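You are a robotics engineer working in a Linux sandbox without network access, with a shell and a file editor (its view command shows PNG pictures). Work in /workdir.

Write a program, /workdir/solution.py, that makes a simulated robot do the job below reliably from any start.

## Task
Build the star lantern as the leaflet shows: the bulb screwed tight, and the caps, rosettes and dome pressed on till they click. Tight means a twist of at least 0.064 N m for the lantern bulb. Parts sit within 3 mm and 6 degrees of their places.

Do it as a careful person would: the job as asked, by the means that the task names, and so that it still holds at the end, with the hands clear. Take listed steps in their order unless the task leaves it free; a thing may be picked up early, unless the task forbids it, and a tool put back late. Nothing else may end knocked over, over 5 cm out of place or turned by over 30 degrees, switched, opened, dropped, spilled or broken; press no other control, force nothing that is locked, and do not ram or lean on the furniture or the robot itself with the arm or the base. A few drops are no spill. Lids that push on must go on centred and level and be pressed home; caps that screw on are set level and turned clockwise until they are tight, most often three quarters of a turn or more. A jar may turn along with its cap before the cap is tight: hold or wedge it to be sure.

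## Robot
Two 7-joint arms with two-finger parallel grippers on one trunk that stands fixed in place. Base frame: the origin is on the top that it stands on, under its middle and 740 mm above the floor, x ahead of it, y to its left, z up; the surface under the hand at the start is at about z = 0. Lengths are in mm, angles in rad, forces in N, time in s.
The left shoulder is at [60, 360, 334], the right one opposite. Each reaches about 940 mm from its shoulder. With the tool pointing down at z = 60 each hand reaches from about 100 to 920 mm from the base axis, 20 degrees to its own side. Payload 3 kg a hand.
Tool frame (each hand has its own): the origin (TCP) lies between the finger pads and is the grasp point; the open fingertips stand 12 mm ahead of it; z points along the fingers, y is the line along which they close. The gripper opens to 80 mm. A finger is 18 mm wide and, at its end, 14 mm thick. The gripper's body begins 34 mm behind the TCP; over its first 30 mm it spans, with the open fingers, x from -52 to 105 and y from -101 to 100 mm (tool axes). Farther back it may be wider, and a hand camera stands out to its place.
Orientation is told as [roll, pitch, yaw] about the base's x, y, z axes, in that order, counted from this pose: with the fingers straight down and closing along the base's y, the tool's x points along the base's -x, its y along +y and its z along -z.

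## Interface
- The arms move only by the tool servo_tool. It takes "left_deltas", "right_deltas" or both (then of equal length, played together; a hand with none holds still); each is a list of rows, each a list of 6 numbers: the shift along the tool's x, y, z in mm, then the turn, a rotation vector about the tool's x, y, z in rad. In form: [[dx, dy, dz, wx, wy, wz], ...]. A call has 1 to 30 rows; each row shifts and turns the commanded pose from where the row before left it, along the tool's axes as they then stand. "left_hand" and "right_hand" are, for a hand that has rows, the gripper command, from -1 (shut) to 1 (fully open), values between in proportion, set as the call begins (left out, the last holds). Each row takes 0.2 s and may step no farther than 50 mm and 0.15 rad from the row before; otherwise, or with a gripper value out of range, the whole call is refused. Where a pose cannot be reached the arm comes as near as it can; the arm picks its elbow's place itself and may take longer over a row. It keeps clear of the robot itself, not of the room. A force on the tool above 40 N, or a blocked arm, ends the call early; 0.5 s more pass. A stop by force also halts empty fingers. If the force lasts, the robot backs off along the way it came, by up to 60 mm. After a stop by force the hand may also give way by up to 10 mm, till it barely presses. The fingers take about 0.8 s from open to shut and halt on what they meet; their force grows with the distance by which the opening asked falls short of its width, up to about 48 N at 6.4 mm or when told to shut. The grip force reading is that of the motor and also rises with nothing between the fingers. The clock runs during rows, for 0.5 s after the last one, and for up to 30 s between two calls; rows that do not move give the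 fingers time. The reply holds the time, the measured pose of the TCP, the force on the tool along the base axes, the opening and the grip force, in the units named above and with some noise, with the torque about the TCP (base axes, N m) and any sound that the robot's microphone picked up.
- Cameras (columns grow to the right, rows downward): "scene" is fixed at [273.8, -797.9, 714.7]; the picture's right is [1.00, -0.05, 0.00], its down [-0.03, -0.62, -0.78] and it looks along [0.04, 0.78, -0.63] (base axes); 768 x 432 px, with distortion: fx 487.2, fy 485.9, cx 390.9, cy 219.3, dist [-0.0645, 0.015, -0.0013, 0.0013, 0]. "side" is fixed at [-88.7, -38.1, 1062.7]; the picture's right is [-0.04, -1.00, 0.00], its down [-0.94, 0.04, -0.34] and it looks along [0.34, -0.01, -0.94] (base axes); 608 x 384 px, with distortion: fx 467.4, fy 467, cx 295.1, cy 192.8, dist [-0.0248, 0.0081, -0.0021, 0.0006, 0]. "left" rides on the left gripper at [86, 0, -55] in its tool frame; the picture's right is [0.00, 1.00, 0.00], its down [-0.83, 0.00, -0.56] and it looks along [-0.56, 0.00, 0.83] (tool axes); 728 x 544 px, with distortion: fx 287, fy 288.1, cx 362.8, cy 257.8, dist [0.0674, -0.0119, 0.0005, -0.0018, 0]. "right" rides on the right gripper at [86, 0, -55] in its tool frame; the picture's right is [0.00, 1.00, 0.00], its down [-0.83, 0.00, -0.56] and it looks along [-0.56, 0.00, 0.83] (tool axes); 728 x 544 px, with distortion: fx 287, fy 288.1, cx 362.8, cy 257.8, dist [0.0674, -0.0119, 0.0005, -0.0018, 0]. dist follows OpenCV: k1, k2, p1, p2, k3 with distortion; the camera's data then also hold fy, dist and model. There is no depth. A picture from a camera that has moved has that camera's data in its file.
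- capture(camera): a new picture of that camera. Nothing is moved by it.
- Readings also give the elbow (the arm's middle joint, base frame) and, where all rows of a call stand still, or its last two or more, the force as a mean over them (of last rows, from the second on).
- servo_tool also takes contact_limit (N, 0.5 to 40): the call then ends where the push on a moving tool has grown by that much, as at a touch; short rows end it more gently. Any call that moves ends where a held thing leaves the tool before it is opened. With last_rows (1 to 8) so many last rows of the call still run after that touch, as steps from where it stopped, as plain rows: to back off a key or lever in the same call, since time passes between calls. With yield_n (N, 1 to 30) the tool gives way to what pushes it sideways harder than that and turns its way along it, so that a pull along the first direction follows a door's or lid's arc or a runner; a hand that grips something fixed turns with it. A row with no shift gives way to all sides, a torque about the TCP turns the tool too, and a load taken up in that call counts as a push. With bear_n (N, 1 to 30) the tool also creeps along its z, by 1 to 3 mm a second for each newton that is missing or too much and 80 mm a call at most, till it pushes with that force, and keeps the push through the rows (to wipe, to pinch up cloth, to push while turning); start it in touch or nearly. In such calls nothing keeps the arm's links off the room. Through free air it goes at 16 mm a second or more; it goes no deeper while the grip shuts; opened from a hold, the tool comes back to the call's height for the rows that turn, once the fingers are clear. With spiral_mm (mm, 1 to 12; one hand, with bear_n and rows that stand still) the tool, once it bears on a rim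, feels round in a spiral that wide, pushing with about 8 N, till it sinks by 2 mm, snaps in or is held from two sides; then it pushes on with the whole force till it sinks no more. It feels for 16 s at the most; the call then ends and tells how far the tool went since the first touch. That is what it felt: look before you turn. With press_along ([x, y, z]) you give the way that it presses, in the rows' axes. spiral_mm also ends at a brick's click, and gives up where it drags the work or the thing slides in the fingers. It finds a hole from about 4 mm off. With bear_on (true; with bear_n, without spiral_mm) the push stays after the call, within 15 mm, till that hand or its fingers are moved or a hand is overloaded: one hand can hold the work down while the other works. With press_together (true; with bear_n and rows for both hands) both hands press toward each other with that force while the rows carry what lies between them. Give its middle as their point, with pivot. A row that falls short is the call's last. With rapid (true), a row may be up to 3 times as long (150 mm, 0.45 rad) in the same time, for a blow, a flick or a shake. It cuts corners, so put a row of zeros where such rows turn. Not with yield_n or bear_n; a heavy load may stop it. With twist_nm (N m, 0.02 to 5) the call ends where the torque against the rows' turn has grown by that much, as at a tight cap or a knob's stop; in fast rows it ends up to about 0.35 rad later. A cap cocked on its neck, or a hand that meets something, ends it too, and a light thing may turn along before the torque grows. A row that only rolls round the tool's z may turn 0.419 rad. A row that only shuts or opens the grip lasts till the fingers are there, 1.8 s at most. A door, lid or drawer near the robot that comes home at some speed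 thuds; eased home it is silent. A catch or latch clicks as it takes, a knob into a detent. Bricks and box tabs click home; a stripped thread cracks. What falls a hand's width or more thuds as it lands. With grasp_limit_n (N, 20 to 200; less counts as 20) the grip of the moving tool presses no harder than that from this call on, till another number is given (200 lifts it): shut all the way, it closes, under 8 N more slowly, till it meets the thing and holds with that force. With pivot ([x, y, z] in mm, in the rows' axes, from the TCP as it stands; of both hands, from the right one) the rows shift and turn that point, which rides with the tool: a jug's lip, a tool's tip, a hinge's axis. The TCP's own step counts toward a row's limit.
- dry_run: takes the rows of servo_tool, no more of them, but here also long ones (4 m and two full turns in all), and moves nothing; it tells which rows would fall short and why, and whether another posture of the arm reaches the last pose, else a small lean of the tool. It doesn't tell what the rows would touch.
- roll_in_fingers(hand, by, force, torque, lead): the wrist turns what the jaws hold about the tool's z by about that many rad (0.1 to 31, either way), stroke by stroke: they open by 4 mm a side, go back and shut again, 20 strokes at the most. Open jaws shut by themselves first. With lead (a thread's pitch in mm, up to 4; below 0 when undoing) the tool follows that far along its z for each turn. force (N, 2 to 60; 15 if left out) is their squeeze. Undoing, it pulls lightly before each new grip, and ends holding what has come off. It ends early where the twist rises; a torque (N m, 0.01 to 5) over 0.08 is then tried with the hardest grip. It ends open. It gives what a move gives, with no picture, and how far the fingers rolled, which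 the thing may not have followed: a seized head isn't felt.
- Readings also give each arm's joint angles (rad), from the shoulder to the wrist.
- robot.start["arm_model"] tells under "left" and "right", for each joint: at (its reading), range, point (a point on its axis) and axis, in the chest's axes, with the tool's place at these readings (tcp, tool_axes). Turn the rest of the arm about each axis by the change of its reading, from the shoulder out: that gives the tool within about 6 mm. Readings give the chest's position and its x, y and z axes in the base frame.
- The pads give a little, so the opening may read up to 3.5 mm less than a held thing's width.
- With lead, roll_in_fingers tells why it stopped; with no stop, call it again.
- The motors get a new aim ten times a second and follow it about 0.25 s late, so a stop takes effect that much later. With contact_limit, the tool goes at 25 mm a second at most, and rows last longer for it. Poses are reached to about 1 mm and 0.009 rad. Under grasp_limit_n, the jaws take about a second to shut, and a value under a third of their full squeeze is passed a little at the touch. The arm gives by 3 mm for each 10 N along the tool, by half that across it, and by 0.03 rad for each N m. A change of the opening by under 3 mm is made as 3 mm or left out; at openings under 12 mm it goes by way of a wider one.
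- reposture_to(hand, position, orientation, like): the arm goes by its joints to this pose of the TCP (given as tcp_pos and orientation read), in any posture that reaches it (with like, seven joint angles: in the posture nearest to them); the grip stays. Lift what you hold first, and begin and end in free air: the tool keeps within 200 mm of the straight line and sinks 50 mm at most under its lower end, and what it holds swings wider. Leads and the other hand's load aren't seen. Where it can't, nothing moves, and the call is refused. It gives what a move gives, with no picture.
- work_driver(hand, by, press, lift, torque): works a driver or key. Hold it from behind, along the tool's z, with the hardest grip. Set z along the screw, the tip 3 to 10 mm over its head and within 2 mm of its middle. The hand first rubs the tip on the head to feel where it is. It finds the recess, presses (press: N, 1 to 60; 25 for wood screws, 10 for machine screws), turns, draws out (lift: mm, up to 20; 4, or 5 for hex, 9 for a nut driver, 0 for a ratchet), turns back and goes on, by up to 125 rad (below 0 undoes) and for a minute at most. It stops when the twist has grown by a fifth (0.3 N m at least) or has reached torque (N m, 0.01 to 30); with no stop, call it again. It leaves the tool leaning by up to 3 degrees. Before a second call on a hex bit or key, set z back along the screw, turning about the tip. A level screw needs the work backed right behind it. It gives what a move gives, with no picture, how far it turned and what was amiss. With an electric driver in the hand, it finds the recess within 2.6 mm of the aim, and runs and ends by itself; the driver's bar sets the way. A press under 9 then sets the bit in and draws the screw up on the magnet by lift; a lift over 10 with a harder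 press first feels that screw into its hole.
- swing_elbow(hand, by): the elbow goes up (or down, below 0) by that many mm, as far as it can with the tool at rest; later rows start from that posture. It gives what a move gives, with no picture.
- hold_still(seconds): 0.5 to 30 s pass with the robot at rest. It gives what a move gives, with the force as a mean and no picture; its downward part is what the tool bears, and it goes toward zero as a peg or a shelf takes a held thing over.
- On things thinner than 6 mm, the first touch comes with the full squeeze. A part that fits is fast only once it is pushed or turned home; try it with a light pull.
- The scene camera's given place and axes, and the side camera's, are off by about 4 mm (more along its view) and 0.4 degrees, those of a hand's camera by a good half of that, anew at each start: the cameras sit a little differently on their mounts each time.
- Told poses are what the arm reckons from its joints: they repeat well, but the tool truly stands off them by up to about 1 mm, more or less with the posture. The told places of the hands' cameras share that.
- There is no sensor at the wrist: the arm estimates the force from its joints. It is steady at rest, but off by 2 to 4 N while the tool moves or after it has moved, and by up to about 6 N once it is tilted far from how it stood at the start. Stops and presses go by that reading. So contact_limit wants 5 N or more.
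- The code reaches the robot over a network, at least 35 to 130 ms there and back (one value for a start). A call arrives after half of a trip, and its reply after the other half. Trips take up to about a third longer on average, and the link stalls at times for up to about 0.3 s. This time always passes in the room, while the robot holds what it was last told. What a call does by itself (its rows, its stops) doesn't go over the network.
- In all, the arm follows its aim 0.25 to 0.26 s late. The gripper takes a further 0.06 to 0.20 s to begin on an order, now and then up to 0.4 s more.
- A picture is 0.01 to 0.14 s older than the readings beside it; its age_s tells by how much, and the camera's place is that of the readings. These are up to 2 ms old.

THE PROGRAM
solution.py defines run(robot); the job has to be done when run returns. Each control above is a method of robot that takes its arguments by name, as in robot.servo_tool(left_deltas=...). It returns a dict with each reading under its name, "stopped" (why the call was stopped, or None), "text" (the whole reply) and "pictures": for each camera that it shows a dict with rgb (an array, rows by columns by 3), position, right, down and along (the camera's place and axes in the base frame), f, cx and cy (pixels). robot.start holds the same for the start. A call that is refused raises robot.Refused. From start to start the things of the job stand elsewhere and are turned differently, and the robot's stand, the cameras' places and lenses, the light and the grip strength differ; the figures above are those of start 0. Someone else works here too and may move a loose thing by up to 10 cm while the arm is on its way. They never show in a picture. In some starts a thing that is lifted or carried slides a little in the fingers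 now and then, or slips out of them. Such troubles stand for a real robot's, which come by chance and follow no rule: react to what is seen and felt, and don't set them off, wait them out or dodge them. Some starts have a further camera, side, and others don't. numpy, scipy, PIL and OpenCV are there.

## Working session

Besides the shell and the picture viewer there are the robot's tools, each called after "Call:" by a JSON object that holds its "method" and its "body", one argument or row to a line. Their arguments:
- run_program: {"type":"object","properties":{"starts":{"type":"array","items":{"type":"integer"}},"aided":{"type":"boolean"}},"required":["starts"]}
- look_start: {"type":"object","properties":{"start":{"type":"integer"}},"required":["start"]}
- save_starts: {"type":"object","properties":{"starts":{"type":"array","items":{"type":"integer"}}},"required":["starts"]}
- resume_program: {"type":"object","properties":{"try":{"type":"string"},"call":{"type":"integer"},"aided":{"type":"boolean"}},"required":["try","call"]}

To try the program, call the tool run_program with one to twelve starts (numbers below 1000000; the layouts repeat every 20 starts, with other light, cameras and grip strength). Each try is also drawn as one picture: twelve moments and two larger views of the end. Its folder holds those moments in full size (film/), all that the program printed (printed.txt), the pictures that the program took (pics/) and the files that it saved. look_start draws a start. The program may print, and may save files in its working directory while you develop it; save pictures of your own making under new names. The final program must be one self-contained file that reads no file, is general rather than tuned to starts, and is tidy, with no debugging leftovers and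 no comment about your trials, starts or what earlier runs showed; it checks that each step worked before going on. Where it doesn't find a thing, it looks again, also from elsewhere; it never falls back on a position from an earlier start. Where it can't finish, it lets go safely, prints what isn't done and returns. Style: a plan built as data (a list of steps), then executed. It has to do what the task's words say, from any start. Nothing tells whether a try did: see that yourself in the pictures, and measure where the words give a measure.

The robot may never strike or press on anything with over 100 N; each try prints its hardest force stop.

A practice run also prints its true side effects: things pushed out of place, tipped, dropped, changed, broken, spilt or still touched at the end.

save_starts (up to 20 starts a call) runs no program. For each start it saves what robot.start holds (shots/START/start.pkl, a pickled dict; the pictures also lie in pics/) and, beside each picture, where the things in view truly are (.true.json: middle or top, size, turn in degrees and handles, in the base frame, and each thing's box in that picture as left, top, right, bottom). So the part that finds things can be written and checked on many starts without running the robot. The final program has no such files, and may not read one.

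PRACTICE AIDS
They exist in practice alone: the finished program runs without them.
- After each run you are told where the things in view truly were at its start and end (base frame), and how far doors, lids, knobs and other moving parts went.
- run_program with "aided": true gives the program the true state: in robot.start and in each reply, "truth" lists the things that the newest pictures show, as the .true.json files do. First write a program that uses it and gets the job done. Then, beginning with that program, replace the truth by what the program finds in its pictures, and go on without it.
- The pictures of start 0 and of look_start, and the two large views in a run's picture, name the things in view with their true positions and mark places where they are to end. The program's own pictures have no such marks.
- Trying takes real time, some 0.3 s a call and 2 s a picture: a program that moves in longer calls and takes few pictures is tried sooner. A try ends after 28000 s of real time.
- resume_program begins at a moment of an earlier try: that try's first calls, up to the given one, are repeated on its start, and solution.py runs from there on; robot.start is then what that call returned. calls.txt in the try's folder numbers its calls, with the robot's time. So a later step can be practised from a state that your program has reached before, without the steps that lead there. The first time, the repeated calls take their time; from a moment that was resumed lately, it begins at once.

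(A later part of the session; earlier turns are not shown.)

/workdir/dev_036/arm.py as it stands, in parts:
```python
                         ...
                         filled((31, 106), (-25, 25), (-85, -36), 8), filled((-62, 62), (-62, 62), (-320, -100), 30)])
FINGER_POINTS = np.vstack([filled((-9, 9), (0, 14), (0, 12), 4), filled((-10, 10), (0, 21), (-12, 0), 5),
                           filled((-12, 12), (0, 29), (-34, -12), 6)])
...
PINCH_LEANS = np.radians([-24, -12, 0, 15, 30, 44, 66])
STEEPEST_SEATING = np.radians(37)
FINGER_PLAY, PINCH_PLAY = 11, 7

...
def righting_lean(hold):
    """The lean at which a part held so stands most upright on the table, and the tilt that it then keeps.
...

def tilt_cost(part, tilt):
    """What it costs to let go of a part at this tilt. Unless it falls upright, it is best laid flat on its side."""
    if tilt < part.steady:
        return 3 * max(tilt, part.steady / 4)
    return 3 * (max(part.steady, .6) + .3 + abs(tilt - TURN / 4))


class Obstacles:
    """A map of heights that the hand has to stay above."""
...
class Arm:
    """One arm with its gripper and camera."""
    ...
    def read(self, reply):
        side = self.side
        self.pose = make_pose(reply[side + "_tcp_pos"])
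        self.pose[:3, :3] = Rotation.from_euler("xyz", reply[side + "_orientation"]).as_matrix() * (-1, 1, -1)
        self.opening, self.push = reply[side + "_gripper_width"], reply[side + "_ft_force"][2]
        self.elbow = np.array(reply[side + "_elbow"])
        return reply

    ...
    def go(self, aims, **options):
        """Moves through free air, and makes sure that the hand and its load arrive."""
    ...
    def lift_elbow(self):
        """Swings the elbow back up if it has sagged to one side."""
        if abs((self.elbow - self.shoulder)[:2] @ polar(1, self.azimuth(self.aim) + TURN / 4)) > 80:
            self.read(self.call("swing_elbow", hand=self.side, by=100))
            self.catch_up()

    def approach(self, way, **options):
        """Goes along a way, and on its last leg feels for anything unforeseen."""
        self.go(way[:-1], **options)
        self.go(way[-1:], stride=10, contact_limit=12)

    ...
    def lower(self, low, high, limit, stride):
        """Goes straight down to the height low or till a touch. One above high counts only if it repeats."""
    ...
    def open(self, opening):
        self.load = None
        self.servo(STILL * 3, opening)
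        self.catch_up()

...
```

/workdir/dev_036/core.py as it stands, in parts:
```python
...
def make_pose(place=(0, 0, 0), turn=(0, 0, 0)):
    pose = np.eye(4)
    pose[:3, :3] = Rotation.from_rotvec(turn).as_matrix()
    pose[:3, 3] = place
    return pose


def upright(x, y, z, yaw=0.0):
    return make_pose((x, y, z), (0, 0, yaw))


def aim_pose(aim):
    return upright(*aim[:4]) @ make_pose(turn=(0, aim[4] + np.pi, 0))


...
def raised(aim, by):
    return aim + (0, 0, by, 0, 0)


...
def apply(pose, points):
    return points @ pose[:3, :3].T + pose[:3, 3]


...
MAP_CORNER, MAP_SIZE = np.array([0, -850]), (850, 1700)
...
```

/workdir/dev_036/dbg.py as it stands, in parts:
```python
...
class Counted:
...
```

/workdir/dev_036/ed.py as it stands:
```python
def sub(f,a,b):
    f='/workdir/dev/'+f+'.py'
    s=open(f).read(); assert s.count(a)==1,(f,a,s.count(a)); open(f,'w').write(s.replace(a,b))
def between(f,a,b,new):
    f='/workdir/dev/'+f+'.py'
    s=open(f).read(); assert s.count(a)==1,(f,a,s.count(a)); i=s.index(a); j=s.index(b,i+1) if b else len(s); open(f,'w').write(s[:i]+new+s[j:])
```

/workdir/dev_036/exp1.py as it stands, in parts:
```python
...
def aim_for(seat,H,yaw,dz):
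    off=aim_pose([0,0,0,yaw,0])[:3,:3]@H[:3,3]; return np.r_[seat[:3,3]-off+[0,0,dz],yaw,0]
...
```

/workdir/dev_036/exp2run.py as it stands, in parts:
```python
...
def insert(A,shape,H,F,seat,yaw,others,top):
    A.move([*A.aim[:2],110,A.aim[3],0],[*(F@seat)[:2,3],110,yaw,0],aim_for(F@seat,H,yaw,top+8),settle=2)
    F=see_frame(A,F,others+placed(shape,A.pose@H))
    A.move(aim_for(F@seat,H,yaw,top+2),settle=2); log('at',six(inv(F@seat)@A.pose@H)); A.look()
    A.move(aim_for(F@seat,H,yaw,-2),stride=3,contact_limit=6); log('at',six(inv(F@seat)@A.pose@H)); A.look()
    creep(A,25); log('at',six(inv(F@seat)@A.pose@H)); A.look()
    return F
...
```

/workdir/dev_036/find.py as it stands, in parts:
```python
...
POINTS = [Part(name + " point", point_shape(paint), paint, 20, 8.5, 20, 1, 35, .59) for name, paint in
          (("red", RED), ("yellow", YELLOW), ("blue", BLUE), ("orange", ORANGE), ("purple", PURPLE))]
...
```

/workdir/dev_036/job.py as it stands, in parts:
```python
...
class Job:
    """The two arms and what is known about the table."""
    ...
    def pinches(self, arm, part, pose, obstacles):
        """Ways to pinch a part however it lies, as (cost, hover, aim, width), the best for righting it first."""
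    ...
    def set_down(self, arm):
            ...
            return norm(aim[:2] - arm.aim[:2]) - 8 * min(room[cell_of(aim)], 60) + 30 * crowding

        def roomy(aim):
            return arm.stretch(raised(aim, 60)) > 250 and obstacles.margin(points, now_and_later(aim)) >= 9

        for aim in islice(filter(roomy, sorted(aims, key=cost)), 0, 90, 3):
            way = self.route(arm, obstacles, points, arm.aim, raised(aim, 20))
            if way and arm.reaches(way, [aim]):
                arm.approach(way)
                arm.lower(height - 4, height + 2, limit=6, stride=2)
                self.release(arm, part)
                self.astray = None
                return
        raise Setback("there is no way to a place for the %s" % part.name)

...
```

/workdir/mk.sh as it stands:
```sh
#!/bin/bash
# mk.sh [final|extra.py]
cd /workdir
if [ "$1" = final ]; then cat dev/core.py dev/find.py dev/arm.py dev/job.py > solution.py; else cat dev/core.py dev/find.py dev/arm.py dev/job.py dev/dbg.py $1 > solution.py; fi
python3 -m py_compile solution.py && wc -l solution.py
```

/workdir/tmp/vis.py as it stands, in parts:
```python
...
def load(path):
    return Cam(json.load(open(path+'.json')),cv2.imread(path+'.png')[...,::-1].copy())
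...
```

```bash
cd /workdir && cat dev/find.py; cat dev/x7.py dev/x8.py
```

```text
# --------------------------------------------------------------------------- parts

# width: across the grip. tips, top: heights of the gripping fingertips and of the part's top
# over its foot. turns: in how many even turns it fits its seat. squeeze: the grip's force in N.
# steady: the tilt from which it still falls back on its foot.
Part = namedtuple("Part", "name shape paint width tips top turns squeeze steady")

BULB = Part("bulb", BULB_SHAPE, WHITE, 25, 14, 37.8, 20, 20, .2)
CAP = Part("cap", CAP_SHAPE, BRASS, 15.6, 3.5, 17, 20, 50, .56)
ROSETTE = Part("rosette", rosette_shape(), GREEN, 40, 8.5, 20, 10, 40, .83)
DOME = Part("dome", DOME_SHAPE, WHITE, 55, 32.3, 54.6, 20, 30, .59)
POINTS = [Part(name + " point", point_shape(paint), paint, 20, 8.5, 20, 1, 35, .59) for name, paint in
          (("red", RED), ("yellow", YELLOW), ("blue", BLUE), ("orange", ORANGE), ("purple", PURPLE))]
PARTS = [DOME, *POINTS, ROSETTE, BULB, CAP]
BULB_LEAD, BULB_TORQUE = 2, .08


# --------------------------------------------------------------------------- finding things

FRAME_SLACK = (5, 5, 1, .003, .003, .05)
WIDE_REACHES = (14, 9, 6, 4, 3, 3)


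def fit_frame(views, pose, others=()):
    """The frame's pose if it lies near the given one, else None."""
    found = fit(views, FRAME, upright(*pose[:2, 3], 0, yaw_of(pose)), FRAME_SLACK, others, WIDE_REACHES)
    return found.pose if found.share > .6 and found.matched > 150 else None


def find_frame(view, others=()):
    """Finds the frame by its ring and its star. Any of the five tips may come out as the loop's."""
    brass = view.from_above(view.shows(BRASS), 19).astype(np.float32)
    offsets = np.arange(-64, 65) * 2
    ring = (np.abs(np.hypot(*np.meshgrid(offsets, offsets)) - 122.5) < 4).astype(np.float32)
    score = cv2.filter2D(cv2.blur(brass, (3, 3))[::2, ::2], -1, ring / ring.sum(), borderType=cv2.BORDER_CONSTANT)
    centre = np.array(cv2.minMaxLoc(score)[3]) * 2 + MAP_CORNER
    tips = np.arange(5) * TURN / 5
    ribs = np.linspace(polar(STAR_RADIUS, tips), polar(STAR_RADIUS, tips + 2 * TURN / 5), 80).reshape(-1, 2)
    ribs, brass = np.c_[ribs, np.zeros(len(ribs))], cv2.blur(brass, (5, 5))
    poses = [upright(*centre, 0, yaw) for yaw in np.linspace(0, TURN / 5, 72)]
    return fit_frame([view], max(poses, key=lambda pose: brass[cell_of(apply(pose, ribs))].sum()), others)


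def turn_to_loop(views, pose):
    """Turns the frame's pose to the tip that has the hanging loop. None if no view shows it clearly."""
    poses = [pose @ upright(0, 0, 0, k * TURN / 5) for k in range(5)]
    shares = np.zeros(5)
    for k, turned in enumerate(poses):
        seen = np.array([coverage(view, LOOP, turned, BRASS, placed(FRAME, pose)) for view in views])
        shares[k] = (seen[:, 0] * seen[:, 1]).sum() / (seen[:, 1].sum() + 30)
    second, best = np.sort(shares)[-2:]
    return poses[np.argmax(shares)] if best > max(.15, 2.5 * second) else None


def find_leaflet(views, frame):
    """The standing leaflet as a flight of blocks, found by its white lower edge behind the frame."""
    edge = np.zeros(MAP_SIZE[::-1], bool)
    for view in views:
        free = view.paint(placed(FRAME, frame))[0] == BARE
        paper, table = (view.from_above(view.shows(paint) & free, 0) for paint in (WHITE, TABLE))
        edge |= np.roll(paper, -2, 1) & np.roll(paper, -5, 1) & np.roll(table, 3, 1) & np.roll(table, 7, 1)
    spots = np.argwhere(edge)[:, ::-1] + MAP_CORNER - frame[:2, 3]
    spots = spots[(spots[:, 0] > 100) & (spots[:, 0] < 330) & (np.abs(spots[:, 1]) < 400)]
    lines = [(np.histogram(spots @ polar(1, yaw), 90, (60, 420))[0], yaw) for yaw in np.arange(-.5, .5, .01)]
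    counts, yaw = max(lines, key=lambda found: found[0].max())
    if counts.max() < 100:
        return []
    distance = 62 + 4 * np.argmax(counts)
    along = spots[np.abs(spots @ polar(1, yaw) - distance) < 4] @ polar(1, yaw + TURN / 4)
    first, last = np.quantile(along, (.01, .99))
    spare = 15 + max(0, LEAFLET_WIDTH - (last - first))
    steps = [(block((distance + 12 * k, distance + 240), (first - spare, last + spare), (0, 20 * (k + 1))), UNSEEN)
             for k in range(13)]
    return placed(steps, upright(*frame[:2, 3], 0, yaw))


class Ground:
    """Maps of the table: where it is bare, and how high the trays make it. Earlier maps fill what the view misses."""

    def __init__(self, view, scenery, earlier=None):
        free, in_view = view.paint(scenery)[0] == BARE, view.from_above(view.paint([])[0] == BARE, TRAY_Z)
        self.seen = cv2.erode(in_view.astype(np.uint8), disc(30)) > 0
        self.bare = view.from_above(view.shows(TABLE) & free, 0)
        dark = view.from_above(view.shows(TRAY) & free, RIM_Z / 2).astype(np.uint8)
        if earlier:
            self.bare |= earlier.bare & ~self.seen
            dark |= earlier.trays & ~self.seen
        trays = np.zeros_like(dark)
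        for outline in cv2.findContours(cv2.morphologyEx(dark, cv2.MORPH_OPEN, disc(5)),
                                        cv2.RETR_EXTERNAL, cv2.CHAIN_APPROX_SIMPLE)[0]:
            if cv2.contourArea(outline) > 10000:
                cv2.fillConvexPoly(trays, cv2.convexHull(outline), 1)
        self.trays = trays > 0
        self.table = np.zeros_like(trays)
        patches = cv2.morphologyEx(self.bare.astype(np.uint8), cv2.MORPH_OPEN, disc(10))
        if patches.any():
            cv2.fillConvexPoly(self.table, cv2.convexHull(cv2.findNonZero(patches)), 1)
        for foot in ARM_FEET:
            cv2.fillConvexPoly(self.table, (foot - MAP_CORNER).astype(np.int32), 0)
        self.heights = (trays * RIM_Z - cv2.erode(trays, disc(10)) * (RIM_Z - TRAY_Z)).astype(np.float32)


def blobs(mask, least, most):
    """The places (x, y) in each patch of a map's mask whose area lies between least and most."""
    mask = cv2.morphologyEx(mask.astype(np.uint8), cv2.MORPH_OPEN, disc(2))
    for outline in cv2.findContours(mask, cv2.RETR_EXTERNAL, cv2.CHAIN_APPROX_NONE)[0]:
        if least < cv2.contourArea(outline) < most:
            moments = cv2.moments(outline)
            yield np.array([moments["m10"], moments["m01"]]) / moments["m00"] + MAP_CORNER, outline[:, 0] + MAP_CORNER


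def footprint(part):
    return cv2.contourArea(cv2.convexHull(np.vstack([points[:, :2] for points, _ in part.shape]).astype(np.float32)))


def find_parts(view, ground, scenery):
    """The loose parts in a view from above, as (part, pose)."""
    found, others = [], list(scenery)
    support = cv2.dilate((ground.bare | ground.trays).astype(np.uint8), disc(2))
    for part in PARTS:
        mask, area = view.shows(part.paint) & (view.paint(others)[0] == BARE), footprint(part)
        for middle, rim in blobs(view.from_above(mask, TRAY_Z + .6 * part.top), .5 * area, 2.5 * area):
            radii = norm(rim - middle, axis=1)
            around, compact = rim + 10 * (rim - middle) / radii[:, None], radii.max() < 1.7 * np.sqrt(area)
            if not (compact and support[cell_of(around)].mean() > .5 and ground.table[cell_of(rim)].all()):
                continue
            tip = rim[np.argmax(radii)] - middle
            yaws = np.arctan2(tip[1], tip[0]) + (np.array([0, .21, -.21]) if part is ROSETTE else np.zeros(1))
            z = TRAY_Z * ground.trays[cell_of(middle)]
            fits = [fit([view], part.shape, upright(*middle, z, yaw), (8, 8, 0, 0, 0, .2), others) for yaw in yaws]
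            best = max(fits, key=lambda each: each.matched)
            if best.share > .4 and coverage(view, part.shape, best.pose, part.paint, others, shade=True)[0] > .6:
                found.append((part, best.pose))
                others += placed(part.shape, best.pose)
    return found


def unexplained(view, paint, known):
    """For each pixel: 1 if it shows the paint and nothing known does so there, -1 if it shows another, else 0."""
    canvas, shown = view.paint(known)[0], view.shows(paint, shade=True)
    alike = [other for other in np.unique(canvas) if other != BARE and shown[canvas == other].mean() > .4]
    explained = cv2.dilate(np.isin(canvas, alike).astype(np.uint8), disc(1)) > 0
    if paint == WHITE and FLOOR in alike:
        red, green, _ = cv2.split(cv2.GaussianBlur(view.rgb + 1, (0, 0), 1.2))
        whiter = green / red > np.median((green / red)[shown & (canvas == FLOOR)]) + .017
        explained &= ~whiter | (red > 240) | (canvas == WHITE)
    return np.where(shown, ~explained, -1) * (canvas != UNSEEN)


def find_strays(view, ground, part, known):
    """Places on the table where a view shows the part's colour unaccounted for."""
    patches = view.from_above(unexplained(view, part.paint, known) > 0, 20) & cv2.erode(ground.table, disc(25))
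    return [middle for middle, _ in blobs(patches, .15 * footprint(part), 4 * footprint(part))]


def silhouette_cover(views, shape, main_paint, known, floor):
    """A function that tells for a pose of the shape how much unexplained paint it covers, and its area (pixels)."""
    gains = [{paint: unexplained(view, paint, known) for paint in (BRASS, main_paint)} for view in views]
    for view, gain in zip(views, gains):
        own, light = (gain[main_paint] > 0).astype(np.float32), view.rgb.max(2)
        dark = light < (.42 * cv2.dilate(own * light, np.ones((81, 81))) if main_paint == WHITE else 36)
        gain[HOLE] = np.where(dark & (cv2.morphologyEx(own, cv2.MORPH_CLOSE, disc(10)) > 0), 3, gain[main_paint])
        if main_paint == WHITE:
            grey = view.shows(TRAY).astype(np.float32)
            gain[STEEL] = grey * (cv2.blur(grey, (101, 101)) < .2) - own - view.shows(TABLE)
            gain[BRASS] = np.where(gain[BRASS] > 0, 3, gain[WHITE])
    corners, ends = np.vstack([points for points, _ in shape]), np.cumsum([len(points) for points, _ in shape])
    solids = [(slice(end - len(points), end), paint) for end, (points, paint) in zip(ends, shape)]
    cameras = [inv(view.pose) for view in views]

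    def cover(pose):
        gained = area = 0
        for view, camera, gain in zip(views, cameras, gains):
            seen = camera @ pose
            pixels = view.pixels(apply(seen, corners)).clip(1, np.subtract(view.valid.shape[::-1], 2))
            left, top, width, height = cv2.boundingRect(pixels.astype(np.float32))
            canvas, pixels = np.zeros((height, width), np.uint8), ((pixels - (left, top)) * 16).astype(np.int32)
            for points, paint in solids[::1 if seen[:3, 2] @ seen[:3, 3] < 0 else -1]:
                cv2.fillConvexPoly(canvas, cv2.convexHull(pixels[points]), paint, 8, 4)
            gained += sum(gain[paint][top:top + height, left:left + width][canvas == paint].sum() for paint in gain)
            area += cv2.countNonZero(canvas)
        places = apply(pose, corners)
        sunk = (floor[cell_of(places)] - places[:, 2]).max()
        return gained - .03 * area * max(sunk - .5, 0), area

    return cover


def search_pose(views, part, spot, known, floor):
    """The pose, however tipped, of a part that lies near the spot. None if the views don't show one."""
    foot, rng = upright(0, 0, -part.top / 2), np.random.default_rng(0)
    cover = silhouette_cover(views, placed(part.shape, foot), part.paint, known, floor)

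    def climb(pose, shift, tries):
        best = cover(pose)[0], pose
        for step in rng.normal(size=(tries, 6)) * rng.uniform(size=(tries, 1)) * shift:
            moved = best[1] @ make_pose(step[:3], step[3:] * 2 / part.width)
            best = max(best, (cover(moved)[0], moved), key=lambda tried: tried[0])
        return best

    poses = [upright(*spot, floor[cell_of(spot)] + .6 * part.top)]
    for shifts in ((8, 5, 3, 2), (2.5, 2, 1.5, 1.5, 1, 1, .7)):
        poses = poses[:1] + [make_pose(poses[0][:3, 3], turn) for turn in Rotation.random(128, rng).as_rotvec()]
        for shift in shifts:
            ranked = sorted((climb(pose, shift, 3000 // len(poses)) for pose in poses), key=lambda tried: -tried[0])
            poses = [pose for _, pose in ranked[:len(ranked) // 2]]
            poses += [poses[0] @ make_pose((0, 0, -share * part.top), (np.pi, 0, 0)) for share in (0, .65)]
    pose, (gained, area) = poses[0], cover(poses[0])
    lies_on_table = abs(pose[2, 2]) < .3 and pose[2, 3] < TRAY_Z + part.width / 2 + 2
    if lies_on_table:
        pose = pose @ make_pose(turn=pose[2, 2] * np.cross(pose[2, :3], (0, 0, 1)))
    return pose @ foot if gained > .18 * area and norm(pose[:3, 3] - (*spot, 30)) < 70 else None


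import os
S = int(os.getcwd().split('start')[-1]); rng = np.random.default_rng(S)
ATTEMPTS = 22
DROPS = {}
_bring = Job.bring
def bring(self, arm, step):
    if step.name not in DROPS:
        DROPS[step.name] = 0 if step.part is BULB else DOME_DROPS if step.part is DOME else int(rng.uniform() < P_DROP)
    way = DROPS[step.name] and self.way_to_seat(arm, step, arm.load, arm.aim, self.obstacles())
    if not way: return _bring(self, arm, step)
    DROPS[step.name] -= 1
    fine = [aim for a, b in zip(way, way[1:-1]) for aim in line(a, b, 10)]
    r = np.array([norm(aim[:2] - self.frame[:2, 3]) for aim in fine])
    ok = np.flatnonzero(r < (140 if rng.uniform() < (.75 if step.part is DOME else .3) else 999))
    at = fine[int(rng.choice(ok))] if len(ok) else fine[-1]
    j = max(1, int(np.argmin([norm(at - aim) for aim in way[:-1]])) - 1)
    arm.go(way[:j]); part, arm.load = arm.load.part, None
    arm.move(way[j:min(j + 2, len(way) - 1)] or [arm.aim], opening=part.width + 12)
    log('DROP', step.name, at[:3], 'r%.0f' % norm(at[:2] - self.frame[:2, 3]))
    raise Setback('injected drop r%.0f' % norm(at[:2] - self.frame[:2, 3]))
Job.bring = bring
_find_stray = Job.find_stray
MISSES = [0]
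def find_stray(self, arm, part):
    r = _find_stray(self, arm, part)
    MISSES[0] = MISSES[0] + 1 if r is None else 0
    if MISSES[0] >= 2: raise SystemExit('two misses')
    return r
Job.find_stray = find_stray
P_DROP, DOME_DROPS = .2, 2

_roll = Arm.roll; FAKED = []
def roll(self, angle, torque):
    if not FAKED and int(self.robot.start['left_tcp_pos'][0] * 10) % 2:
        FAKED.append(1); log('FAKE tight'); _roll(self, 3, torque); return True
    return _roll(self, angle, torque)
Arm.roll = roll
```

```bash
cd /workdir && grep -n "DROP\|SEARCH\|pinches\|set_down\|< find_stray" runs/037_start56/log.txt | tail -14 | cut -c1-260; echo; sed -n '/#655 /,/#671 /p' runs/037_start56/log.txt | cut -c1-200; echo ======; grep -n "DROP\|SEARCH\|pinches\|set_down\|< find_stray" runs/022_start28/log.txt | tail -14 | cut -c1-260; ls runs/037_start56 | grep -v pkl
```

```text
823:SEARCH rosette [462.56 -34.63] True true None
824:< find_stray [463.1 -33.25 24.42] tilt 167 cpu9.5
826:> pinches rosette
827:< pinches 230 6.8 [460.35 -34.98 36.67 0.76 -0.42] w42; 6.8 [459.69 -31.16 34.92 -0.55 -0.] w40; cpu5.0
833:> set_down
835:! SETBACK set_down the rosette left the fingers
847:SEARCH rosette [455.93 -11.59] True true None
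848:< find_stray [455.05 -14.12 23.17] tilt 171 cpu10.0
850:> pinches rosette
851:< pinches 176 5.9 [453.99 -14.99 39.37 0.4 -0.21] w41; 5.9 [453.78 -14.29 39.37 0.13 -0.21] w40; cpu5.0
857:> set_down
880:< find_stray None cpu2.5
905:SEARCH rosette [582.25 -373.43] False true None
917:< find_stray None cpu11.1

. #655 1137.0 r [455.9 -11. 101.3 2.22 -0.] w79.9 g0.1 F[-0.4 0.6 0.4] E[142 -181 594] J[-1.75 -0.43 2.51 2.28 0.48 0.56 -1.83] 
. #658 1140.8 r [455.8 -11.7 100.9 0.72 -0.] w79.9 g0.0 F[-1.3 1.2 -0.1] E[107 -146 576] J[-1.49 -0.55 2.25 2.26 0.73 0.65 -0.5] 
~ #659 fit_frame [360.4 3.86 -0.14 -0.07 -0.02 -177.02] d[0.38 0.36 -0.14 0.01 -0.04 0.23] n716 s0.82
SEARCH rosette [455.93 -11.59] True true None
< find_stray [455.05 -14.12 23.17] tilt 171 cpu10.0
> rescue rosette
> pinches rosette
< pinches 176 5.9 [453.99 -14.99 39.37 0.4 -0.21] w41; 5.9 [453.78 -14.29 39.37 0.13 -0.21] w40; cpu5.0
. #661 1156.9 r [450.5 -16.2 75.6 0.39 -0.21] w50.0 g0.2 F[-0.3 1. 1.1] E[96 -132 565] J[-1.47 -0.59 2.35 2.35 1.05 0.33 -0.38] 
. #662 1158.4 r [451.1 -16.4 56.3 0.4 -0.21] w50.0 g0.1 F[-1. 1.2 1.5] E[105 -123 554] J[-1.53 -0.63 2.42 2.33 1.12 0.31 -0.45] 
. #663 1160.5 r [453.4 -15.4 39.3 0.4 -0.21] w50.0 g0.0 F[-0.6 0.8 1.2] E[112 -113 541] J[-1.57 -0.67 2.47 2.29 1.18 0.29 -0.49] 
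. #664 1162.9 r [453.9 -15.4 39.4 0.4 -0.21] w40.0 g22.3 F[-0.8 1. 0.9] E[112 -113 541] J[-1.57 -0.67 2.46 2.29 1.17 0.3 -0.49] 
. #665 1164.0 r [453.9 -15.3 56.8 0.4 -0.21] w40.0 g22.1 F[-0.7 1.6 -1.1] E[107 -123 554] J[-1.54 -0.63 2.42 2.32 1.1 0.32 -0.43] 
> set_down
. #667 1167.4 r [539.3 -360.2 153.7 0. 0.77] w40.0 g23.1 F[-1.7 -2.5 -1.6] E[285 -208 516] J[-2.29 -0.83 2.13 1.8 0.48 1.7 -0.42] 
. #668 1172.2 r [539.6 -359.7 52. 0. 0.77] w40.0 g22.8 F[-1.9 -4.1 -1.1] E[314 -198 460] J[-2.36 -1. 2.24 1.77 0.61 1.57 -0.45] 
. #669 1175.5 r [539.7 -360.1 31.3 0. 0.77] w39.9 g21.7 F[-1. -3.9 -1.1] E[320 -200 450] J[-2.38 -1.03 2.28 1.76 0.62 1.54 -0.44] stopped in row 14 (right hand): TOUCH
. #670 1176.9 r [539.7 -360.1 31.3 0. 0.77] w51.9 g0.0 F[-1.1 -3.9 -1.1] E[320 -200 450] J[-2.38 -1.03 2.28 1.76 0.62 1.54 -0.44] 
. #671 1178.0 r [539.7 -360.3 50.7 0. 0.77] w51.9 g0.1 F[-1.4 -3.4 -1.7] E[315 -200 461] J[-2.37 -1. 2.25 1.77 0.6 1.57 -0.44] 
======
779:< find_stray [470.9 -158.55 9.75] tilt 1 cpu7.6
834:DROP rosette 5 [329.28 58.03 84.] r105
844:SEARCH rosette [321.03 14.64] True true ([320.0, 15.0, 18.0], 139)
845:< find_stray [320.36 14.32 20.1] tilt 107 cpu10.4
847:> pinches rosette
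848:< pinches 347 3.0 [321.64 4.33 20.7 1.7 -0.42] w41; 3.0 [321.78 3.23 15.82 1.7 -0.42] w41; cpu2.1
854:> set_down
868:SEARCH rosette [464.83 -240.53] True true ([464.0, -241.0, 10.0], 180)
869:< find_stray [464.17 -241.05 9.94] tilt 179 cpu10.0
871:> pinches rosette
872:< pinches 4572 5.0 [464.12 -241.04 14.79 0.71 -0.42] w42; 5.0 [460.51 -246.43 14.71 0.97 -0.42] w40; cpu4.1
878:> set_down
900:< find_stray None cpu2.9
936:< find_stray None cpu3.0
calls.txt
film
film.png
log.txt
pics
printed.txt
solution.py
```

```bash
cd /workdir && sed -n '871,886p' runs/022_start28/log.txt | cut -c1-200; echo; for f in runs/0{21,22,37}*/log.txt; do awk -v f=$f '/^> rescue rosette/{r=1} r&&/^< find_stray/{print f, "   -> ", $0; r=0} /^< find_stray/{last=$0} /^> rescue rosette/{print f, last} r&&/TOUCH/{print f, "   ", substr($0,1,70)}' $f; done | cut -c1-170
```

```text
> pinches rosette
< pinches 4572 5.0 [464.12 -241.04 14.79 0.71 -0.42] w42; 5.0 [460.51 -246.43 14.71 0.97 -0.42] w40; cpu4.1
. #673 1112.2 r [454.5 -249.4 76.7 0.71 -0.42] w50.2 g0.0 F[-1.3 2.1 -0.3] 
. #674 1114.3 r [455.2 -249.2 42.1 0.71 -0.42] w50.2 g0.0 F[-1. 1.6 0.4] 
. #675 1117.5 r [464.3 -241.2 15.3 0.71 -0.42] w50.2 g0.1 F[-1.5 0.9 1.9] stopped in row 13 (right hand): the force on the tool passed its limit at 40 N (the readings are from after the stop); the com
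. #676 1120.0 r [464.3 -241.2 15.3 0.71 -0.42] w40.4 g21.4 F[-1.2 1.1 2.] 
. #677 1121.2 r [464.4 -241.4 32.9 0.71 -0.42] w40.4 g21.6 F[-0.8 1.8 0.1] 
> set_down
. #679 1125.3 r [479.4 -320.2 84.4 0.1 0.77] w40.4 g21.7 F[-2.1 1.1 -0.1] 
. #680 1127.7 r [479.9 -320.2 42.9 0.1 0.77] w40.4 g22.0 F[-0.8 -0.1 -1.6] 
. #681 1130.8 r [480.8 -320.4 23. 0.1 0.77] w40.4 g22.0 F[-1.3 1.8 -1.1] stopped in row 13 (right hand): TOUCH
. #682 1132.2 r [480.7 -320.5 22.9 0.1 0.77] w52.4 g0.0 F[-1.4 1.7 -1.5] 
. #683 1133.3 r [480.4 -320.1 43. 0.09 0.77] w52.4 g0.0 F[-1.9 0.7 -1.8] 
> find_stray rosette
. #685 1135.2 r [530. -314.9 170.3 0.09 0.6] w80.0 g0.1 F[-0.4 2.6 -0.5] 
~ #686 fit_frame [270.21 143.43 0. 0. 0. -6.61] d[0. 0. 0. 0. 0. 0.] n0 s0.00

runs/021_start21/log.txt < find_stray [389.37 -102.74 27.11] tilt 9 cpu9.9
runs/021_start21/log.txt     . #703 1286.6 r [460.1 -150.1 17.6 0.48 -0.16] w39.8 g23.2 F[0.4 -0.1 
runs/021_start21/log.txt    ->  < find_stray [461.73 -149.02 10.09] tilt 1 cpu9.1
runs/021_start22/log.txt < find_stray [372.47 -120.53 15.34] tilt 151 cpu8.9
runs/021_start22/log.txt     . #791 1389.6 r [149.8 120.1 20.1 1.39 0.77] w39.1 g24.2 F[4.7 4.4 4.7
runs/021_start24/log.txt < find_stray [421.01 -89.09 20.35] tilt 89 cpu10.6
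runs/021_start24/log.txt     . #453 793.5 r [200.7 160.8 21.7 1.3 0.77] w40.5 g21.9 F[-1.9 0.1 0.2]
runs/021_start24/log.txt    ->  < find_stray [199.35 150.86 9.56] tilt 0 cpu10.6
runs/022_start28/log.txt < find_stray [242.42 44.16 27.35] tilt 10 cpu10.1
runs/022_start28/log.txt     . #579 937.3 r [469.8 -159.4 16.9 0.45 -0.18] w39.8 g21.9 F[-1.1 1.2 -
runs/022_start28/log.txt    ->  < find_stray [470.9 -158.55 9.75] tilt 1 cpu7.6
runs/022_start28/log.txt < find_stray [320.36 14.32 20.1] tilt 107 cpu10.4
runs/022_start28/log.txt    ->  < find_stray [464.17 -241.05 9.94] tilt 179 cpu10.0
runs/022_start28/log.txt < find_stray [464.17 -241.05 9.94] tilt 179 cpu10.0
runs/022_start28/log.txt     . #681 1130.8 r [480.8 -320.4 23. 0.1 0.77] w40.4 g22.0 F[-1.3 1.8 -1.
runs/022_start28/log.txt    ->  < find_stray None cpu2.9
runs/022_start29/log.txt < find_stray [371.78 -81.35 24.18] tilt 0 cpu10.1
runs/022_start29/log.txt     . #515 867.3 r [440. -140.2 20.8 0.53 -0.01] w39.6 g25.0 F[1.3 -0.4 2.
runs/022_start29/log.txt    ->  < find_stray [440.36 -140.24 10.07] tilt 0 cpu10.1
runs/022_start29/log.txt < find_stray [325.44 -173.67 17.96] tilt 28 cpu9.8
runs/022_start29/log.txt     . #615 1040.7 r [509.9 -379.8 15.1 -0.04 -0.42] w39.6 g24.7 F[0.3 -1. 
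runs/022_start29/log.txt    ->  < find_stray [508.25 -379.5 10.44] tilt 2 cpu10.3
runs/037_start56/log.txt < find_stray [301.69 -73. 24.03] tilt 0 cpu10.8
runs/037_start56/log.txt     . #537 941.5 r [539.9 -309.8 20.1 0.11 0.] w39.8 g22.2 F[-1.3 0.7 0.9]
runs/037_start56/log.txt    ->  < find_stray [539.01 -309.72 9.82] tilt 1 cpu9.3
runs/037_start56/log.txt < find_stray [463.1 -33.25 24.42] tilt 167 cpu9.5
runs/037_start56/log.txt    ->  < find_stray [455.05 -14.12 23.17] tilt 171 cpu10.0
runs/037_start56/log.txt < find_stray [455.05 -14.12 23.17] tilt 171 cpu10.0
runs/037_start56/log.txt     . #669 1175.5 r [539.7 -360.1 31.3 0. 0.77] w39.9 g21.7 F[-1. -3.9 -1.
runs/037_start56/log.txt    ->  < find_stray None cpu2.5
```

```bash
cd /workdir; sed -n '660,675p' runs/037_start56/calls.txt | cut -c1-200; cat dev/rs.py dev/x10.py dev/x11.py; sed -n '/#785 /,/#800 /p' runs/021_start22/log.txt | cut -c1-200
```

```text
660 1155.3 s dry_run
661 1156.9 s servo_tool
662 1158.4 s servo_tool
663 1160.5 s servo_tool
664 1162.9 s servo_tool
665 1164.0 s servo_tool
666 1164.3 s dry_run
667 1167.4 s servo_tool
668 1172.2 s servo_tool
669 1175.5 s servo_tool
670 1176.9 s servo_tool
671 1178.0 s servo_tool
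672 1178.1 s dry_run
673 1179.9 s servo_tool
674 1181.4 s swing_elbow
675 1181.5 s capture

def resumed(robot):
    robot = Counted(robot)
    base = pickle.load(open('/workdir/shots/0/start.pkl', 'rb'))
    robot.start = {**{k: base[k] for k in ('arm_model', 'chest position')}, **robot._r.start}
    return robot


def run(robot):
    job = Job(Counted(robot)); arm = job.arms['right']
    arm.go([np.r_[arm.aim[:2], 350, arm.aim[3:]]]); arm.go([job.lookouts(arm)[0]])
    for by in (100, -70, 100, 100, -30, 100):
        try:
            r = arm.read(arm.call('swing_elbow', hand='right', by=by))
            print(by, r['time'], r['right_elbow'], r['right_tcp_pos'], r['right_orientation'], extra(r))
        except Setback as e: print(by, e)
    arm.go([raised(arm.aim, -30)]); print(arm.pose[:3, 3], arm.sent[:3, 3])


def run(robot):
    if 'arm_model' not in robot.start:
        robot.start['arm_model'] = {'left': dict(point=[[60, 360, 0]] * 2, range=[[-3.65, 2.08]] * 7)}
    arm = Arm(robot, 'left')
    print(arm.aim, robot.start['left_elbow'], robot.start['left_joint angles'], arm.stretch(arm.aim))
    def dry(name, aims):
        print(name, aims[-1], robot.dry_run(left_deltas=arm.rows(aims))['text'][:330])
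    a = arm.aim
    up = arm.outward(raised(a, 25))
    dry('up', [up])
    goal = np.array([560, 412, up[2], .1, a[4]])
    dry('across', [up] + [arm.outward(x) for x in line(up, goal)])
    dry('radial', line(a, a + np.r_[polar(150, arm.azimuth(a)), 20, 0, 0]))
    r = arm.read(robot.swing_elbow(hand='left', by=100)); print(r['left_elbow'], r['left_joint angles'])
    dry('across', [up] + [arm.outward(x) for x in line(up, goal)])
. #785 1375.2 r [372. -115.3 26.4 1.65 -0.42] w48.1 g0.1 F[0.3 1.7 1.6] 
. #786 1377.6 r [372. -115.4 26.4 1.65 -0.42] w39.1 g24.4 F[0.3 1.8 1.7] 
. #787 1378.8 r [372.2 -115.2 43.1 1.65 -0.42] w39.1 g24.7 F[0.7 1.1 -0.8] 
> set_down
. #789 1383.5 r [149.1 119.3 88.2 1.39 0.76] w39.1 g24.9 F[5.2 2.2 2.8] 
. #790 1386.2 r [150.3 119.8 41.1 1.39 0.77] w39.1 g24.2 F[4.1 5.3 5.] 
. #791 1389.6 r [149.8 120.1 20.1 1.39 0.77] w39.1 g24.2 F[4.7 4.4 4.7] stopped in row 14 (right hand): TOUCH
. #792 1391.0 r [149.8 120.1 20.1 1.39 0.77] w52.2 g0.0 F[4.9 4.1 4.3] 
. #793 1392.2 r [149.9 120.2 39.4 1.39 0.77] w52.2 g0.1 F[3.8 4.4 3.5] 
> find_stray rosette
. #794 1393.6 r [151.8 131.8 99.1 1.39 0.73] w80.0 g0.1 F[3.5 4. 3.2] right hand out of reach, approached as far as the arm can: row 2 (row 2: the arm would meet the other arm; short by 10.0 mm and 0.
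! SETBACK find_stray the right hand didn't get where it was sent
. #795 1394.8 r [152. 131.7 98.8 1.39 0.73] w80.0 g0.0 F[3.9 4.4 3.2] 
. #796 1395.6 r [152.5 131.9 107.9 1.38 0.73] w80.0 g0.1 F[4.2 5.6 3.6] right hand out of reach, approached as far as the arm can: row 1 (row 1: the arm would meet the other arm; short by 6.0 mm and 0
> find_stray rosette
. #797 1396.6 r [152.3 131.9 107.9 1.39 0.73] w80.0 g0.1 F[4.2 5.5 3.6] right hand out of reach, approached as far as the arm can: row 2 (row 2: the arm would meet the other arm; short by 40.0 mm and 
! SETBACK find_stray the right hand didn't get where it was sent
. #798 1397.8 r [152.2 131.9 107.9 1.39 0.73] w80.0 g0.1 F[4.1 5.5 3.6] 
. #799 1398.6 r [152.2 131.9 107.9 1.39 0.73] w80.0 g0.1 F[4.2 5.5 3.6] right hand out of reach, approached as far as the arm can: row 1 (row 1: the arm would meet the other arm; short by 10.0 mm and 
> find_stray rosette
. #800 1399.6 r [152.2 131.9 107.9 1.39 0.73] w80.0 g0.2 F[4.2 5.5 3.7] right hand out of reach, approached as far as the arm can: row 2 (row 2: the arm would meet the other arm; short by 40.0 mm and 
```

```bash
cd /workdir && cat > dev/x13.py <<'EOF'


def run(robot):
    robot = Counted(robot)
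    base = pickle.load(open('/workdir/shots/0/start.pkl', 'rb'))
    robot.start = {**{k: base[k] for k in ('arm_model', 'chest position')}, **robot._r.start}
    arm = Arm(robot, 'right')
    def show(tag):
        for cam in ('right',):
            r = robot.capture(camera=cam)
            T = r.get('truth'); T = T['things'] if isinstance(T, dict) and 'things' in T else T
            print(tag, arm.aim_for(arm.pose), arm.opening, arm.push, [(t['centre'], t['tilt']) for t in T or [] if 'rosette' in t['name'] and t['centre'][0] > 480])
    show('before')
    arm.lower(28, 34, limit=6, stride=2)
    show('touch')
    arm.open(51)
    show('open')
    arm.go([raised(arm.aim, 19.5)], stride=10)
    show('up')
    robot.hold_still(seconds=3)
    show('later')
EOF
./mk.sh dev/x13.py
```

```text
1623 solution.py
```

Call:
{"method": "resume_program", "body": {
  "try": "037_start56",
  "call": 668,
  "aided": true
}}

```text
start 56: the program ran to its end; ended at 1182 s after 9 calls; force stops 0; side effects: none; picture: runs/038_start56/film.png
truly, at the start (base frame, mm): lantern frame middle [352.0, 8.0, 22.0], turned 92.0 degrees; red star point middle [389.0, 244.0, 14.0], turned -84.0 degrees; yellow star point middle [223.0, 366.0, 14.0], turned -102.0 degrees; blue star point middle [396.0, 348.0, 14.0], turned -89.0 degrees; orange star point middle [226.0, 256.0, 14.0], turned -80.0 degrees; purple star point middle [309.0, 360.0, 14.0], turned -99.0 degrees; brass cap middle [285.0, -185.0, 13.0], turned -90.0 degrees; brass cap middle [235.0, -220.0, 13.0], turned -90.0 degrees; brass cap middle [282.0, -260.0, 13.0], turned -90.0 degrees; brass cap middle [235.0, -300.0, 13.0], turned -90.0 degrees; brass cap middle [285.0, -335.0, 13.0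], turned -90.0 degrees; green rosette middle [420.0, -188.0, 14.0], turned -90.0 degrees; green rosette middle [422.0, -258.0, 14.0], turned -73.0 degrees; green rosette middle [350.0, -190.0, 14.0], turned -56.0 degrees; green rosette middle [348.0, -260.0, 14.0], turned -39.0 degrees; green rosette middle [350.0, -330.0, 14.0], turned -22.0 degrees
truly, at the end (base frame, mm): lantern frame middle [353.0, 4.0, 22.0], turned 92.0 degrees; red star point middle [289.0, 1.0, 24.0], turned -178.0 degrees; yellow star point middle [342.0, -66.0, 24.0], turned -105.0 degrees; blue star point middle [421.0, -36.0, 24.0], turned -34.0 degrees; orange star point middle [418.0, 48.0, 24.0], turned 38.0 degrees; purple star point middle [336.0, 72.0, 24.0], turned 111.0 degrees; brass cap middle [303.0, 2.0, 43.0], turned -74.0 degrees; brass cap middle [341.0, 59.0, 43.0], turned -46.0 degrees; brass cap middle [345.0, -52.0, 43.0], turned -83.0 degrees; brass cap middle [407.0, 40.0, 43.0], turned -59.0 degrees; brass cap middle [409.0, -28.0, 43.0], turned -18.0 degrees; green rosette middle [294.0, -49.0, 24.0], turned 165.0 degrees; green rosette middle [391.0, -76.0, 24.0], turned -52.0 degrees; green rosette middle [504.0, -362.0, -13.0], turned -24.0 degrees; green rosette middle [348.0, -260.0, 14.0], turned -39.0 degrees; green rosette middle [350.0, -330.0, 14.0], turned -22.0 degrees
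before [ 539.4  -359.7    51.9     0.      0.77] 40.0 -1.1 [([528.0, -360.0, 42.0], 114)]
touch [ 540.   -359.3    31.     -0.      0.77] 39.9 -1.0 [([528.0, -359.0, 21.0], 112)]
open [ 540.   -359.2    31.     -0.      0.77] 51.0 -0.9 [([509.0, -361.0, -14.0], 179)]
up [ 540.1  -359.6    50.3    -0.      0.77] 51.0 -1.5 [([508.0, -361.0, -13.0], 179)]
later [ 540.1  -359.6    50.3    -0.      0.77] 51.0 -1.5 [([504.0, -362.0, -14.0], 179)]
```

```bash
cd /workdir; cat dev/ed.py; grep -n "righting_lean" dev/*.py; sed -n '860,872p' runs/022_start28/log.txt | cut -c1-150; grep -n "^> carry_out" runs/022_start28/log.txt | tail -2;  grep -n "^> carry_out" runs/037_start56/log.txt | tail -2; sed -n '664,674p' runs/022_start28/calls.txt
```

```text
def sub(f,a,b):
    f='/workdir/dev/'+f+'.py'
    s=open(f).read(); assert s.count(a)==1,(f,a,s.count(a)); open(f,'w').write(s.replace(a,b))
def between(f,a,b,new):
    f='/workdir/dev/'+f+'.py'
    s=open(f).read(); assert s.count(a)==1,(f,a,s.count(a)); i=s.index(a); j=s.index(b,i+1) if b else len(s); open(f,'w').write(s[:i]+new+s[j:])
dev/arm.py:54:def righting_lean(hold):
dev/job.py:220:                        tilt = righting_lean(inv(aim_pose(aim)) @ pose)[1]
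dev/job.py:330:        lean, tilt = righting_lean(hold)
> find_stray rosette
. #661 1080.6 r [517.9 -225.4 170.2 0.28 0.6] w80.0 g0.2 F[-0.6 0.4 -0.2] 
~ #662 fit_frame [270.21 143.43 0. 0. 0. -6.61] d[0. 0. 0. 0. 0. 0.] n0 s0.00
~ #662 fit_frame [383.64 -429.46 -0.08 0.04 0.07 54.21] d[0.23 3.46 -0.08 0.06 0.05 7.57] n43 s0.04
. #664 1085.1 r [464.5 -239.8 100.9 -1.21 -0.] w80.0 g0.0 F[0. 1.4 0.] 
. #667 1091.2 r [465. -240.2 101.1 1.78 -0.] w80.0 g0.1 F[-2.2 2.1 0.2] 
. #670 1095.0 r [464.7 -240.7 101.5 0.29 -0.] w80.0 g0.0 F[-2.4 1.6 -0.1] 
~ #671 fit_frame [270.21 143.43 0. 0. 0. -6.61] d[0. 0. 0. 0. 0. 0.] n0 s0.00
SEARCH rosette [464.83 -240.53] True true ([464.0, -241.0, 10.0], 180)
< find_stray [464.17 -241.05 9.94] tilt 179 cpu10.0
> rescue rosette
> pinches rosette
< pinches 4572 5.0 [464.12 -241.04 14.79 0.71 -0.42] w42; 5.0 [460.51 -246.43 14.71 0.97 -0.42] w40; cpu4.1
724:> carry_out rosette 4
815:> carry_out rosette 5
753:> carry_out rosette 2
790:> carry_out rosette 3
664 1085.1 s servo_tool
665 1085.2 s capture
666 1085.3 s dry_run
667 1091.2 s servo_tool
668 1091.3 s capture
669 1091.4 s dry_run
670 1095.0 s servo_tool
671 1095.0 s capture
672 1108.4 s dry_run
673 1112.2 s servo_tool
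674 1114.3 s servo_tool
```

```bash
cd /workdir && python3 - <<'EOF'
exec(open('/workdir/dev/ed.py').read())
between('arm', 'def righting_lean(hold):', 'def tilt_cost', '''def righting_lean(part, hold):
    """The lean at which a part held so stands most upright on the table, and the tilt that it then keeps.

    The hand leans steeply only as far as the part hangs lower than the hand's heel.
    """
    axis, corners = hold[:3, 2], apply(hold, np.vstack([points for points, _ in part.shape]))
    wanted = np.clip(np.arctan2(axis[0], -axis[2]), PINCH_LEANS[0], STEEPEST_SET_DOWN)
    leans = np.linspace(min(wanted, EASY_SET_DOWN), wanted, 19)
    ups = np.array([np.sin(leans), 0 * leans, -np.cos(leans)])
    best = np.flatnonzero((corners @ ups).min(0) < HAND_HEEL @ ups - 2).max(initial=0)
    return leans[best], np.arccos(np.clip(axis @ ups[:, best], -1, 1))


''')
sub('arm', 'STEEPEST_SEATING = np.radians(37)\n', 'STEEPEST_SEATING, EASY_SET_DOWN, STEEPEST_SET_DOWN = np.radians([37, 44, 62])\n')
sub('arm', 'FINGER_POINTS = np.vstack(', 'HAND_HEEL = np.array([-53, 0, -36])\nFINGER_POINTS = np.vstack(')
sub('job', 'righting_lean(inv(aim_pose(aim)) @ pose)[1]', 'righting_lean(part, inv(aim_pose(aim)) @ pose)[1]')
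sub('job', 'righting_lean(hold)', 'righting_lean(part, hold)')
sub('job', '''                arm.approach(way)
                arm.lower(height - 4''', '''                arm.go(way[:-1])
                arm.lift_elbow()
                arm.approach(way[-2:])
                arm.lower(height - 4''')
EOF
cat dev/off.py; cat > tmp/t50.py <<'EOF'
import sys, pickle, time, types
import numpy as np
sys.path.insert(0, '/workdir')
def load(d):
    m = types.ModuleType('m'); exec(''.join(open(f'/workdir/{d}/{f}.py').read() for f in ('core', 'find', 'arm', 'job')), m.__dict__); return m
np.set_printoptions(precision=2, suppress=True)
start = pickle.load(open('/workdir/shots/0/start.pkl', 'rb'))
for d in ('dev_036', 'dev'):
    m = load(d); print(d)
    class R: pass
    R.start = start
    job = m.Job(R); arm = job.arms['right']
    class G: heights = np.zeros(m.MAP_SIZE[::-1], np.float32)
    obs = m.Obstacles(G, [])
    for part in (m.ROSETTE, m.CAP, m.DOME, m.POINTS[0], m.BULB):
        for tilt in (180, 160, 90):
            pose = m.upright(480, -300, 0, .5) @ m.make_pose(turn=(0, np.radians(tilt), 0))
            pose[2, 3] -= m.apply(pose, np.vstack([p for p, _ in part.shape]))[:, 2].min()
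            t = time.time(); ps = job.pinches(arm, part, pose, obs)
            if not ps: print(part.name, tilt, 'none'); continue
            c, hover, aim, w = ps[0]; hold = m.inv(m.aim_pose(aim)) @ pose
            r = m.righting_lean(hold) if d != 'dev' else m.righting_lean(part, hold)
            print(part.name, tilt, len(ps), f'c{c:.1f} z{aim[2]:.0f} lean{np.degrees(aim[4]):.0f} w{w:.0f} ->', np.degrees(r).round(), 'ctr', m.apply(hold, np.array([[0, 0, part.top / 2]]))[0], f'{time.time()-t:.1f}s')
EOF
python3 tmp/t50.py
```

```text
import json,sys,os
import numpy as np,cv2
from PIL import Image
def pic(path):
    j=json.load(open(path+'.json')); j['rgb']=np.array(Image.open(path+'.png').convert('RGB')); return j
import glob,pickle
def looks(run):
    d=glob.glob('/workdir/runs/'+run+'*')[0]
    P=sorted(f[:-4] for f in glob.glob(d+'/pics/*.png') if not os.path.basename(f).startswith('000_'))
    P.sort(key=lambda f:int(os.path.basename(f).split('_')[0]))
    L=sorted(glob.glob(d+'/look_*.pkl'),key=lambda f:int(f[:-4].split('_')[-1]))
    assert len(P)==len(L),(len(P),len(L))
    return {int(l[:-4].split('_')[-1]):(p,l) for p,l in zip(P,L)}
def look(run,n):
    p,l=looks(run)[n]; m=pickle.load(open(l,'rb'))
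    return View(pic(p),m['mount'],placed(finger_shape(m['opening']),m['pose']),m.get('gains',(1,1,1))),m
def load_src():
    return ''.join(open(f'/workdir/dev/{n}.py').read() for n in ('core','find','arm','job'))
dev_036
rosette 180 3870 c4.9 z16 lean-24 w39 -> [ 44. 112.] ctr [4.97 0.   5.93] 4.5s
rosette 160 5548 c4.0 z16 lean44 w39 -> [-24.  92.] ctr [1.61 0.   6.63] 4.2s
rosette 90 3618 c1.7 z26 lean44 w39 -> [-24.  22.] ctr [-4.32 -0.    2.83] 2.3s
cap 180 3966 c4.4 z17 lean-24 w16 -> [ 44. 112.] ctr [4. 0. 7.] 4.4s
cap 160 3901 c3.4 z17 lean44 w16 -> [-24.  92.] ctr [-8.58 -0.    2.24] 3.2s
cap 90 3079 c2.5 z18 lean44 w16 -> [-24.  22.] ctr [-7.  0.  7.] 3.9s
dome 180 4937 c3.3 z36 lean66 w54 -> [-24.  90.] ctr [-7.96 -0.    6.66] 3.2s
dome 160 4288 c3.3 z39 lean44 w54 -> [-24.  92.] ctr [-7. -0.  7.] 3.0s
dome 90 4843 c1.5 z35 lean66 w56 -> [-24.   0.] ctr [ 1.55 -0.   21.47] 3.2s
red point 180 2364 c4.4 z16 lean-24 w68 -> [ 44. 112.] ctr [ 2.44 14.6   5.48] 2.2s
red point 160 2564 c3.7 z22 lean44 w46 -> [-24.  92.] ctr [ 1.61 -0.   13.13] 1.9s
red point 90 1299 c1.7 z53 lean66 w20 -> [-24.   0.] ctr [ 2.03 -0.   15.07] 1.2s
bulb 180 5963 c3.8 z16 lean-24 w25 -> [ 52. 104.] ctr [-3.84  0.   -1.63] 3.9s
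bulb 160 5718 c3.3 z16 lean44 w25 -> [-24.  92.] ctr [ 4. -0.  0.] 3.8s
bulb 90 4978 c3.1 z16 lean-24 w25 -> [-24.  90.] ctr [8.63 0.   0.16] 3.8s
dev
rosette 180 3870 c4.2 z16 lean-24 w39 -> [60. 96.] ctr [-4.   0.  10.5] 5.0s
rosette 160 5548 c4.0 z16 lean44 w39 -> [-24.  92.] ctr [1.61 0.   6.63] 4.6s
rosette 90 3618 c1.7 z26 lean44 w39 -> [-24.  22.] ctr [-4.32 -0.    2.83] 2.5s
cap 180 3966 c4.4 z17 lean-24 w16 -> [ 44. 112.] ctr [4. 0. 7.] 4.6s
cap 160 3901 c3.4 z17 lean44 w16 -> [-24.  92.] ctr [-8.58 -0.    2.24] 3.4s
cap 90 3079 c2.5 z18 lean44 w16 -> [-24.  22.] ctr [-7.  0.  7.] 4.1s
dome 180 4937 c3.2 z46 lean-24 w55 -> [62. 94.] ctr [ 6.66  0.   18.96] 3.5s
dome 160 4288 c3.3 z39 lean44 w54 -> [-24.  92.] ctr [-7. -0.  7.] 3.2s
dome 90 4843 c1.5 z35 lean66 w56 -> [-24.   0.] ctr [ 1.55 -0.   21.47] 3.4s
red point 180 2364 c3.8 z18 lean-24 w68 -> [57. 99.] ctr [ 0.  14.6  9. ] 2.8s
red point 160 2564 c3.7 z22 lean44 w46 -> [-24.  92.] ctr [ 1.61 -0.   13.13] 2.5s
red point 90 1299 c1.7 z53 lean66 w20 -> [-24.   0.] ctr [ 2.03 -0.   15.07] 1.5s
bulb 180 5963 c3.9 z17 lean-24 w25 -> [ 49. 107.] ctr [-4.  0. -0.] 5.2s
bulb 160 5718 c3.3 z16 lean44 w25 -> [-24.  92.] ctr [ 4. -0.  0.] 4.9s
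bulb 90 4978 c3.1 z16 lean-24 w25 -> [-24.  90.] ctr [8.63 0.   0.16] 4.7s
```

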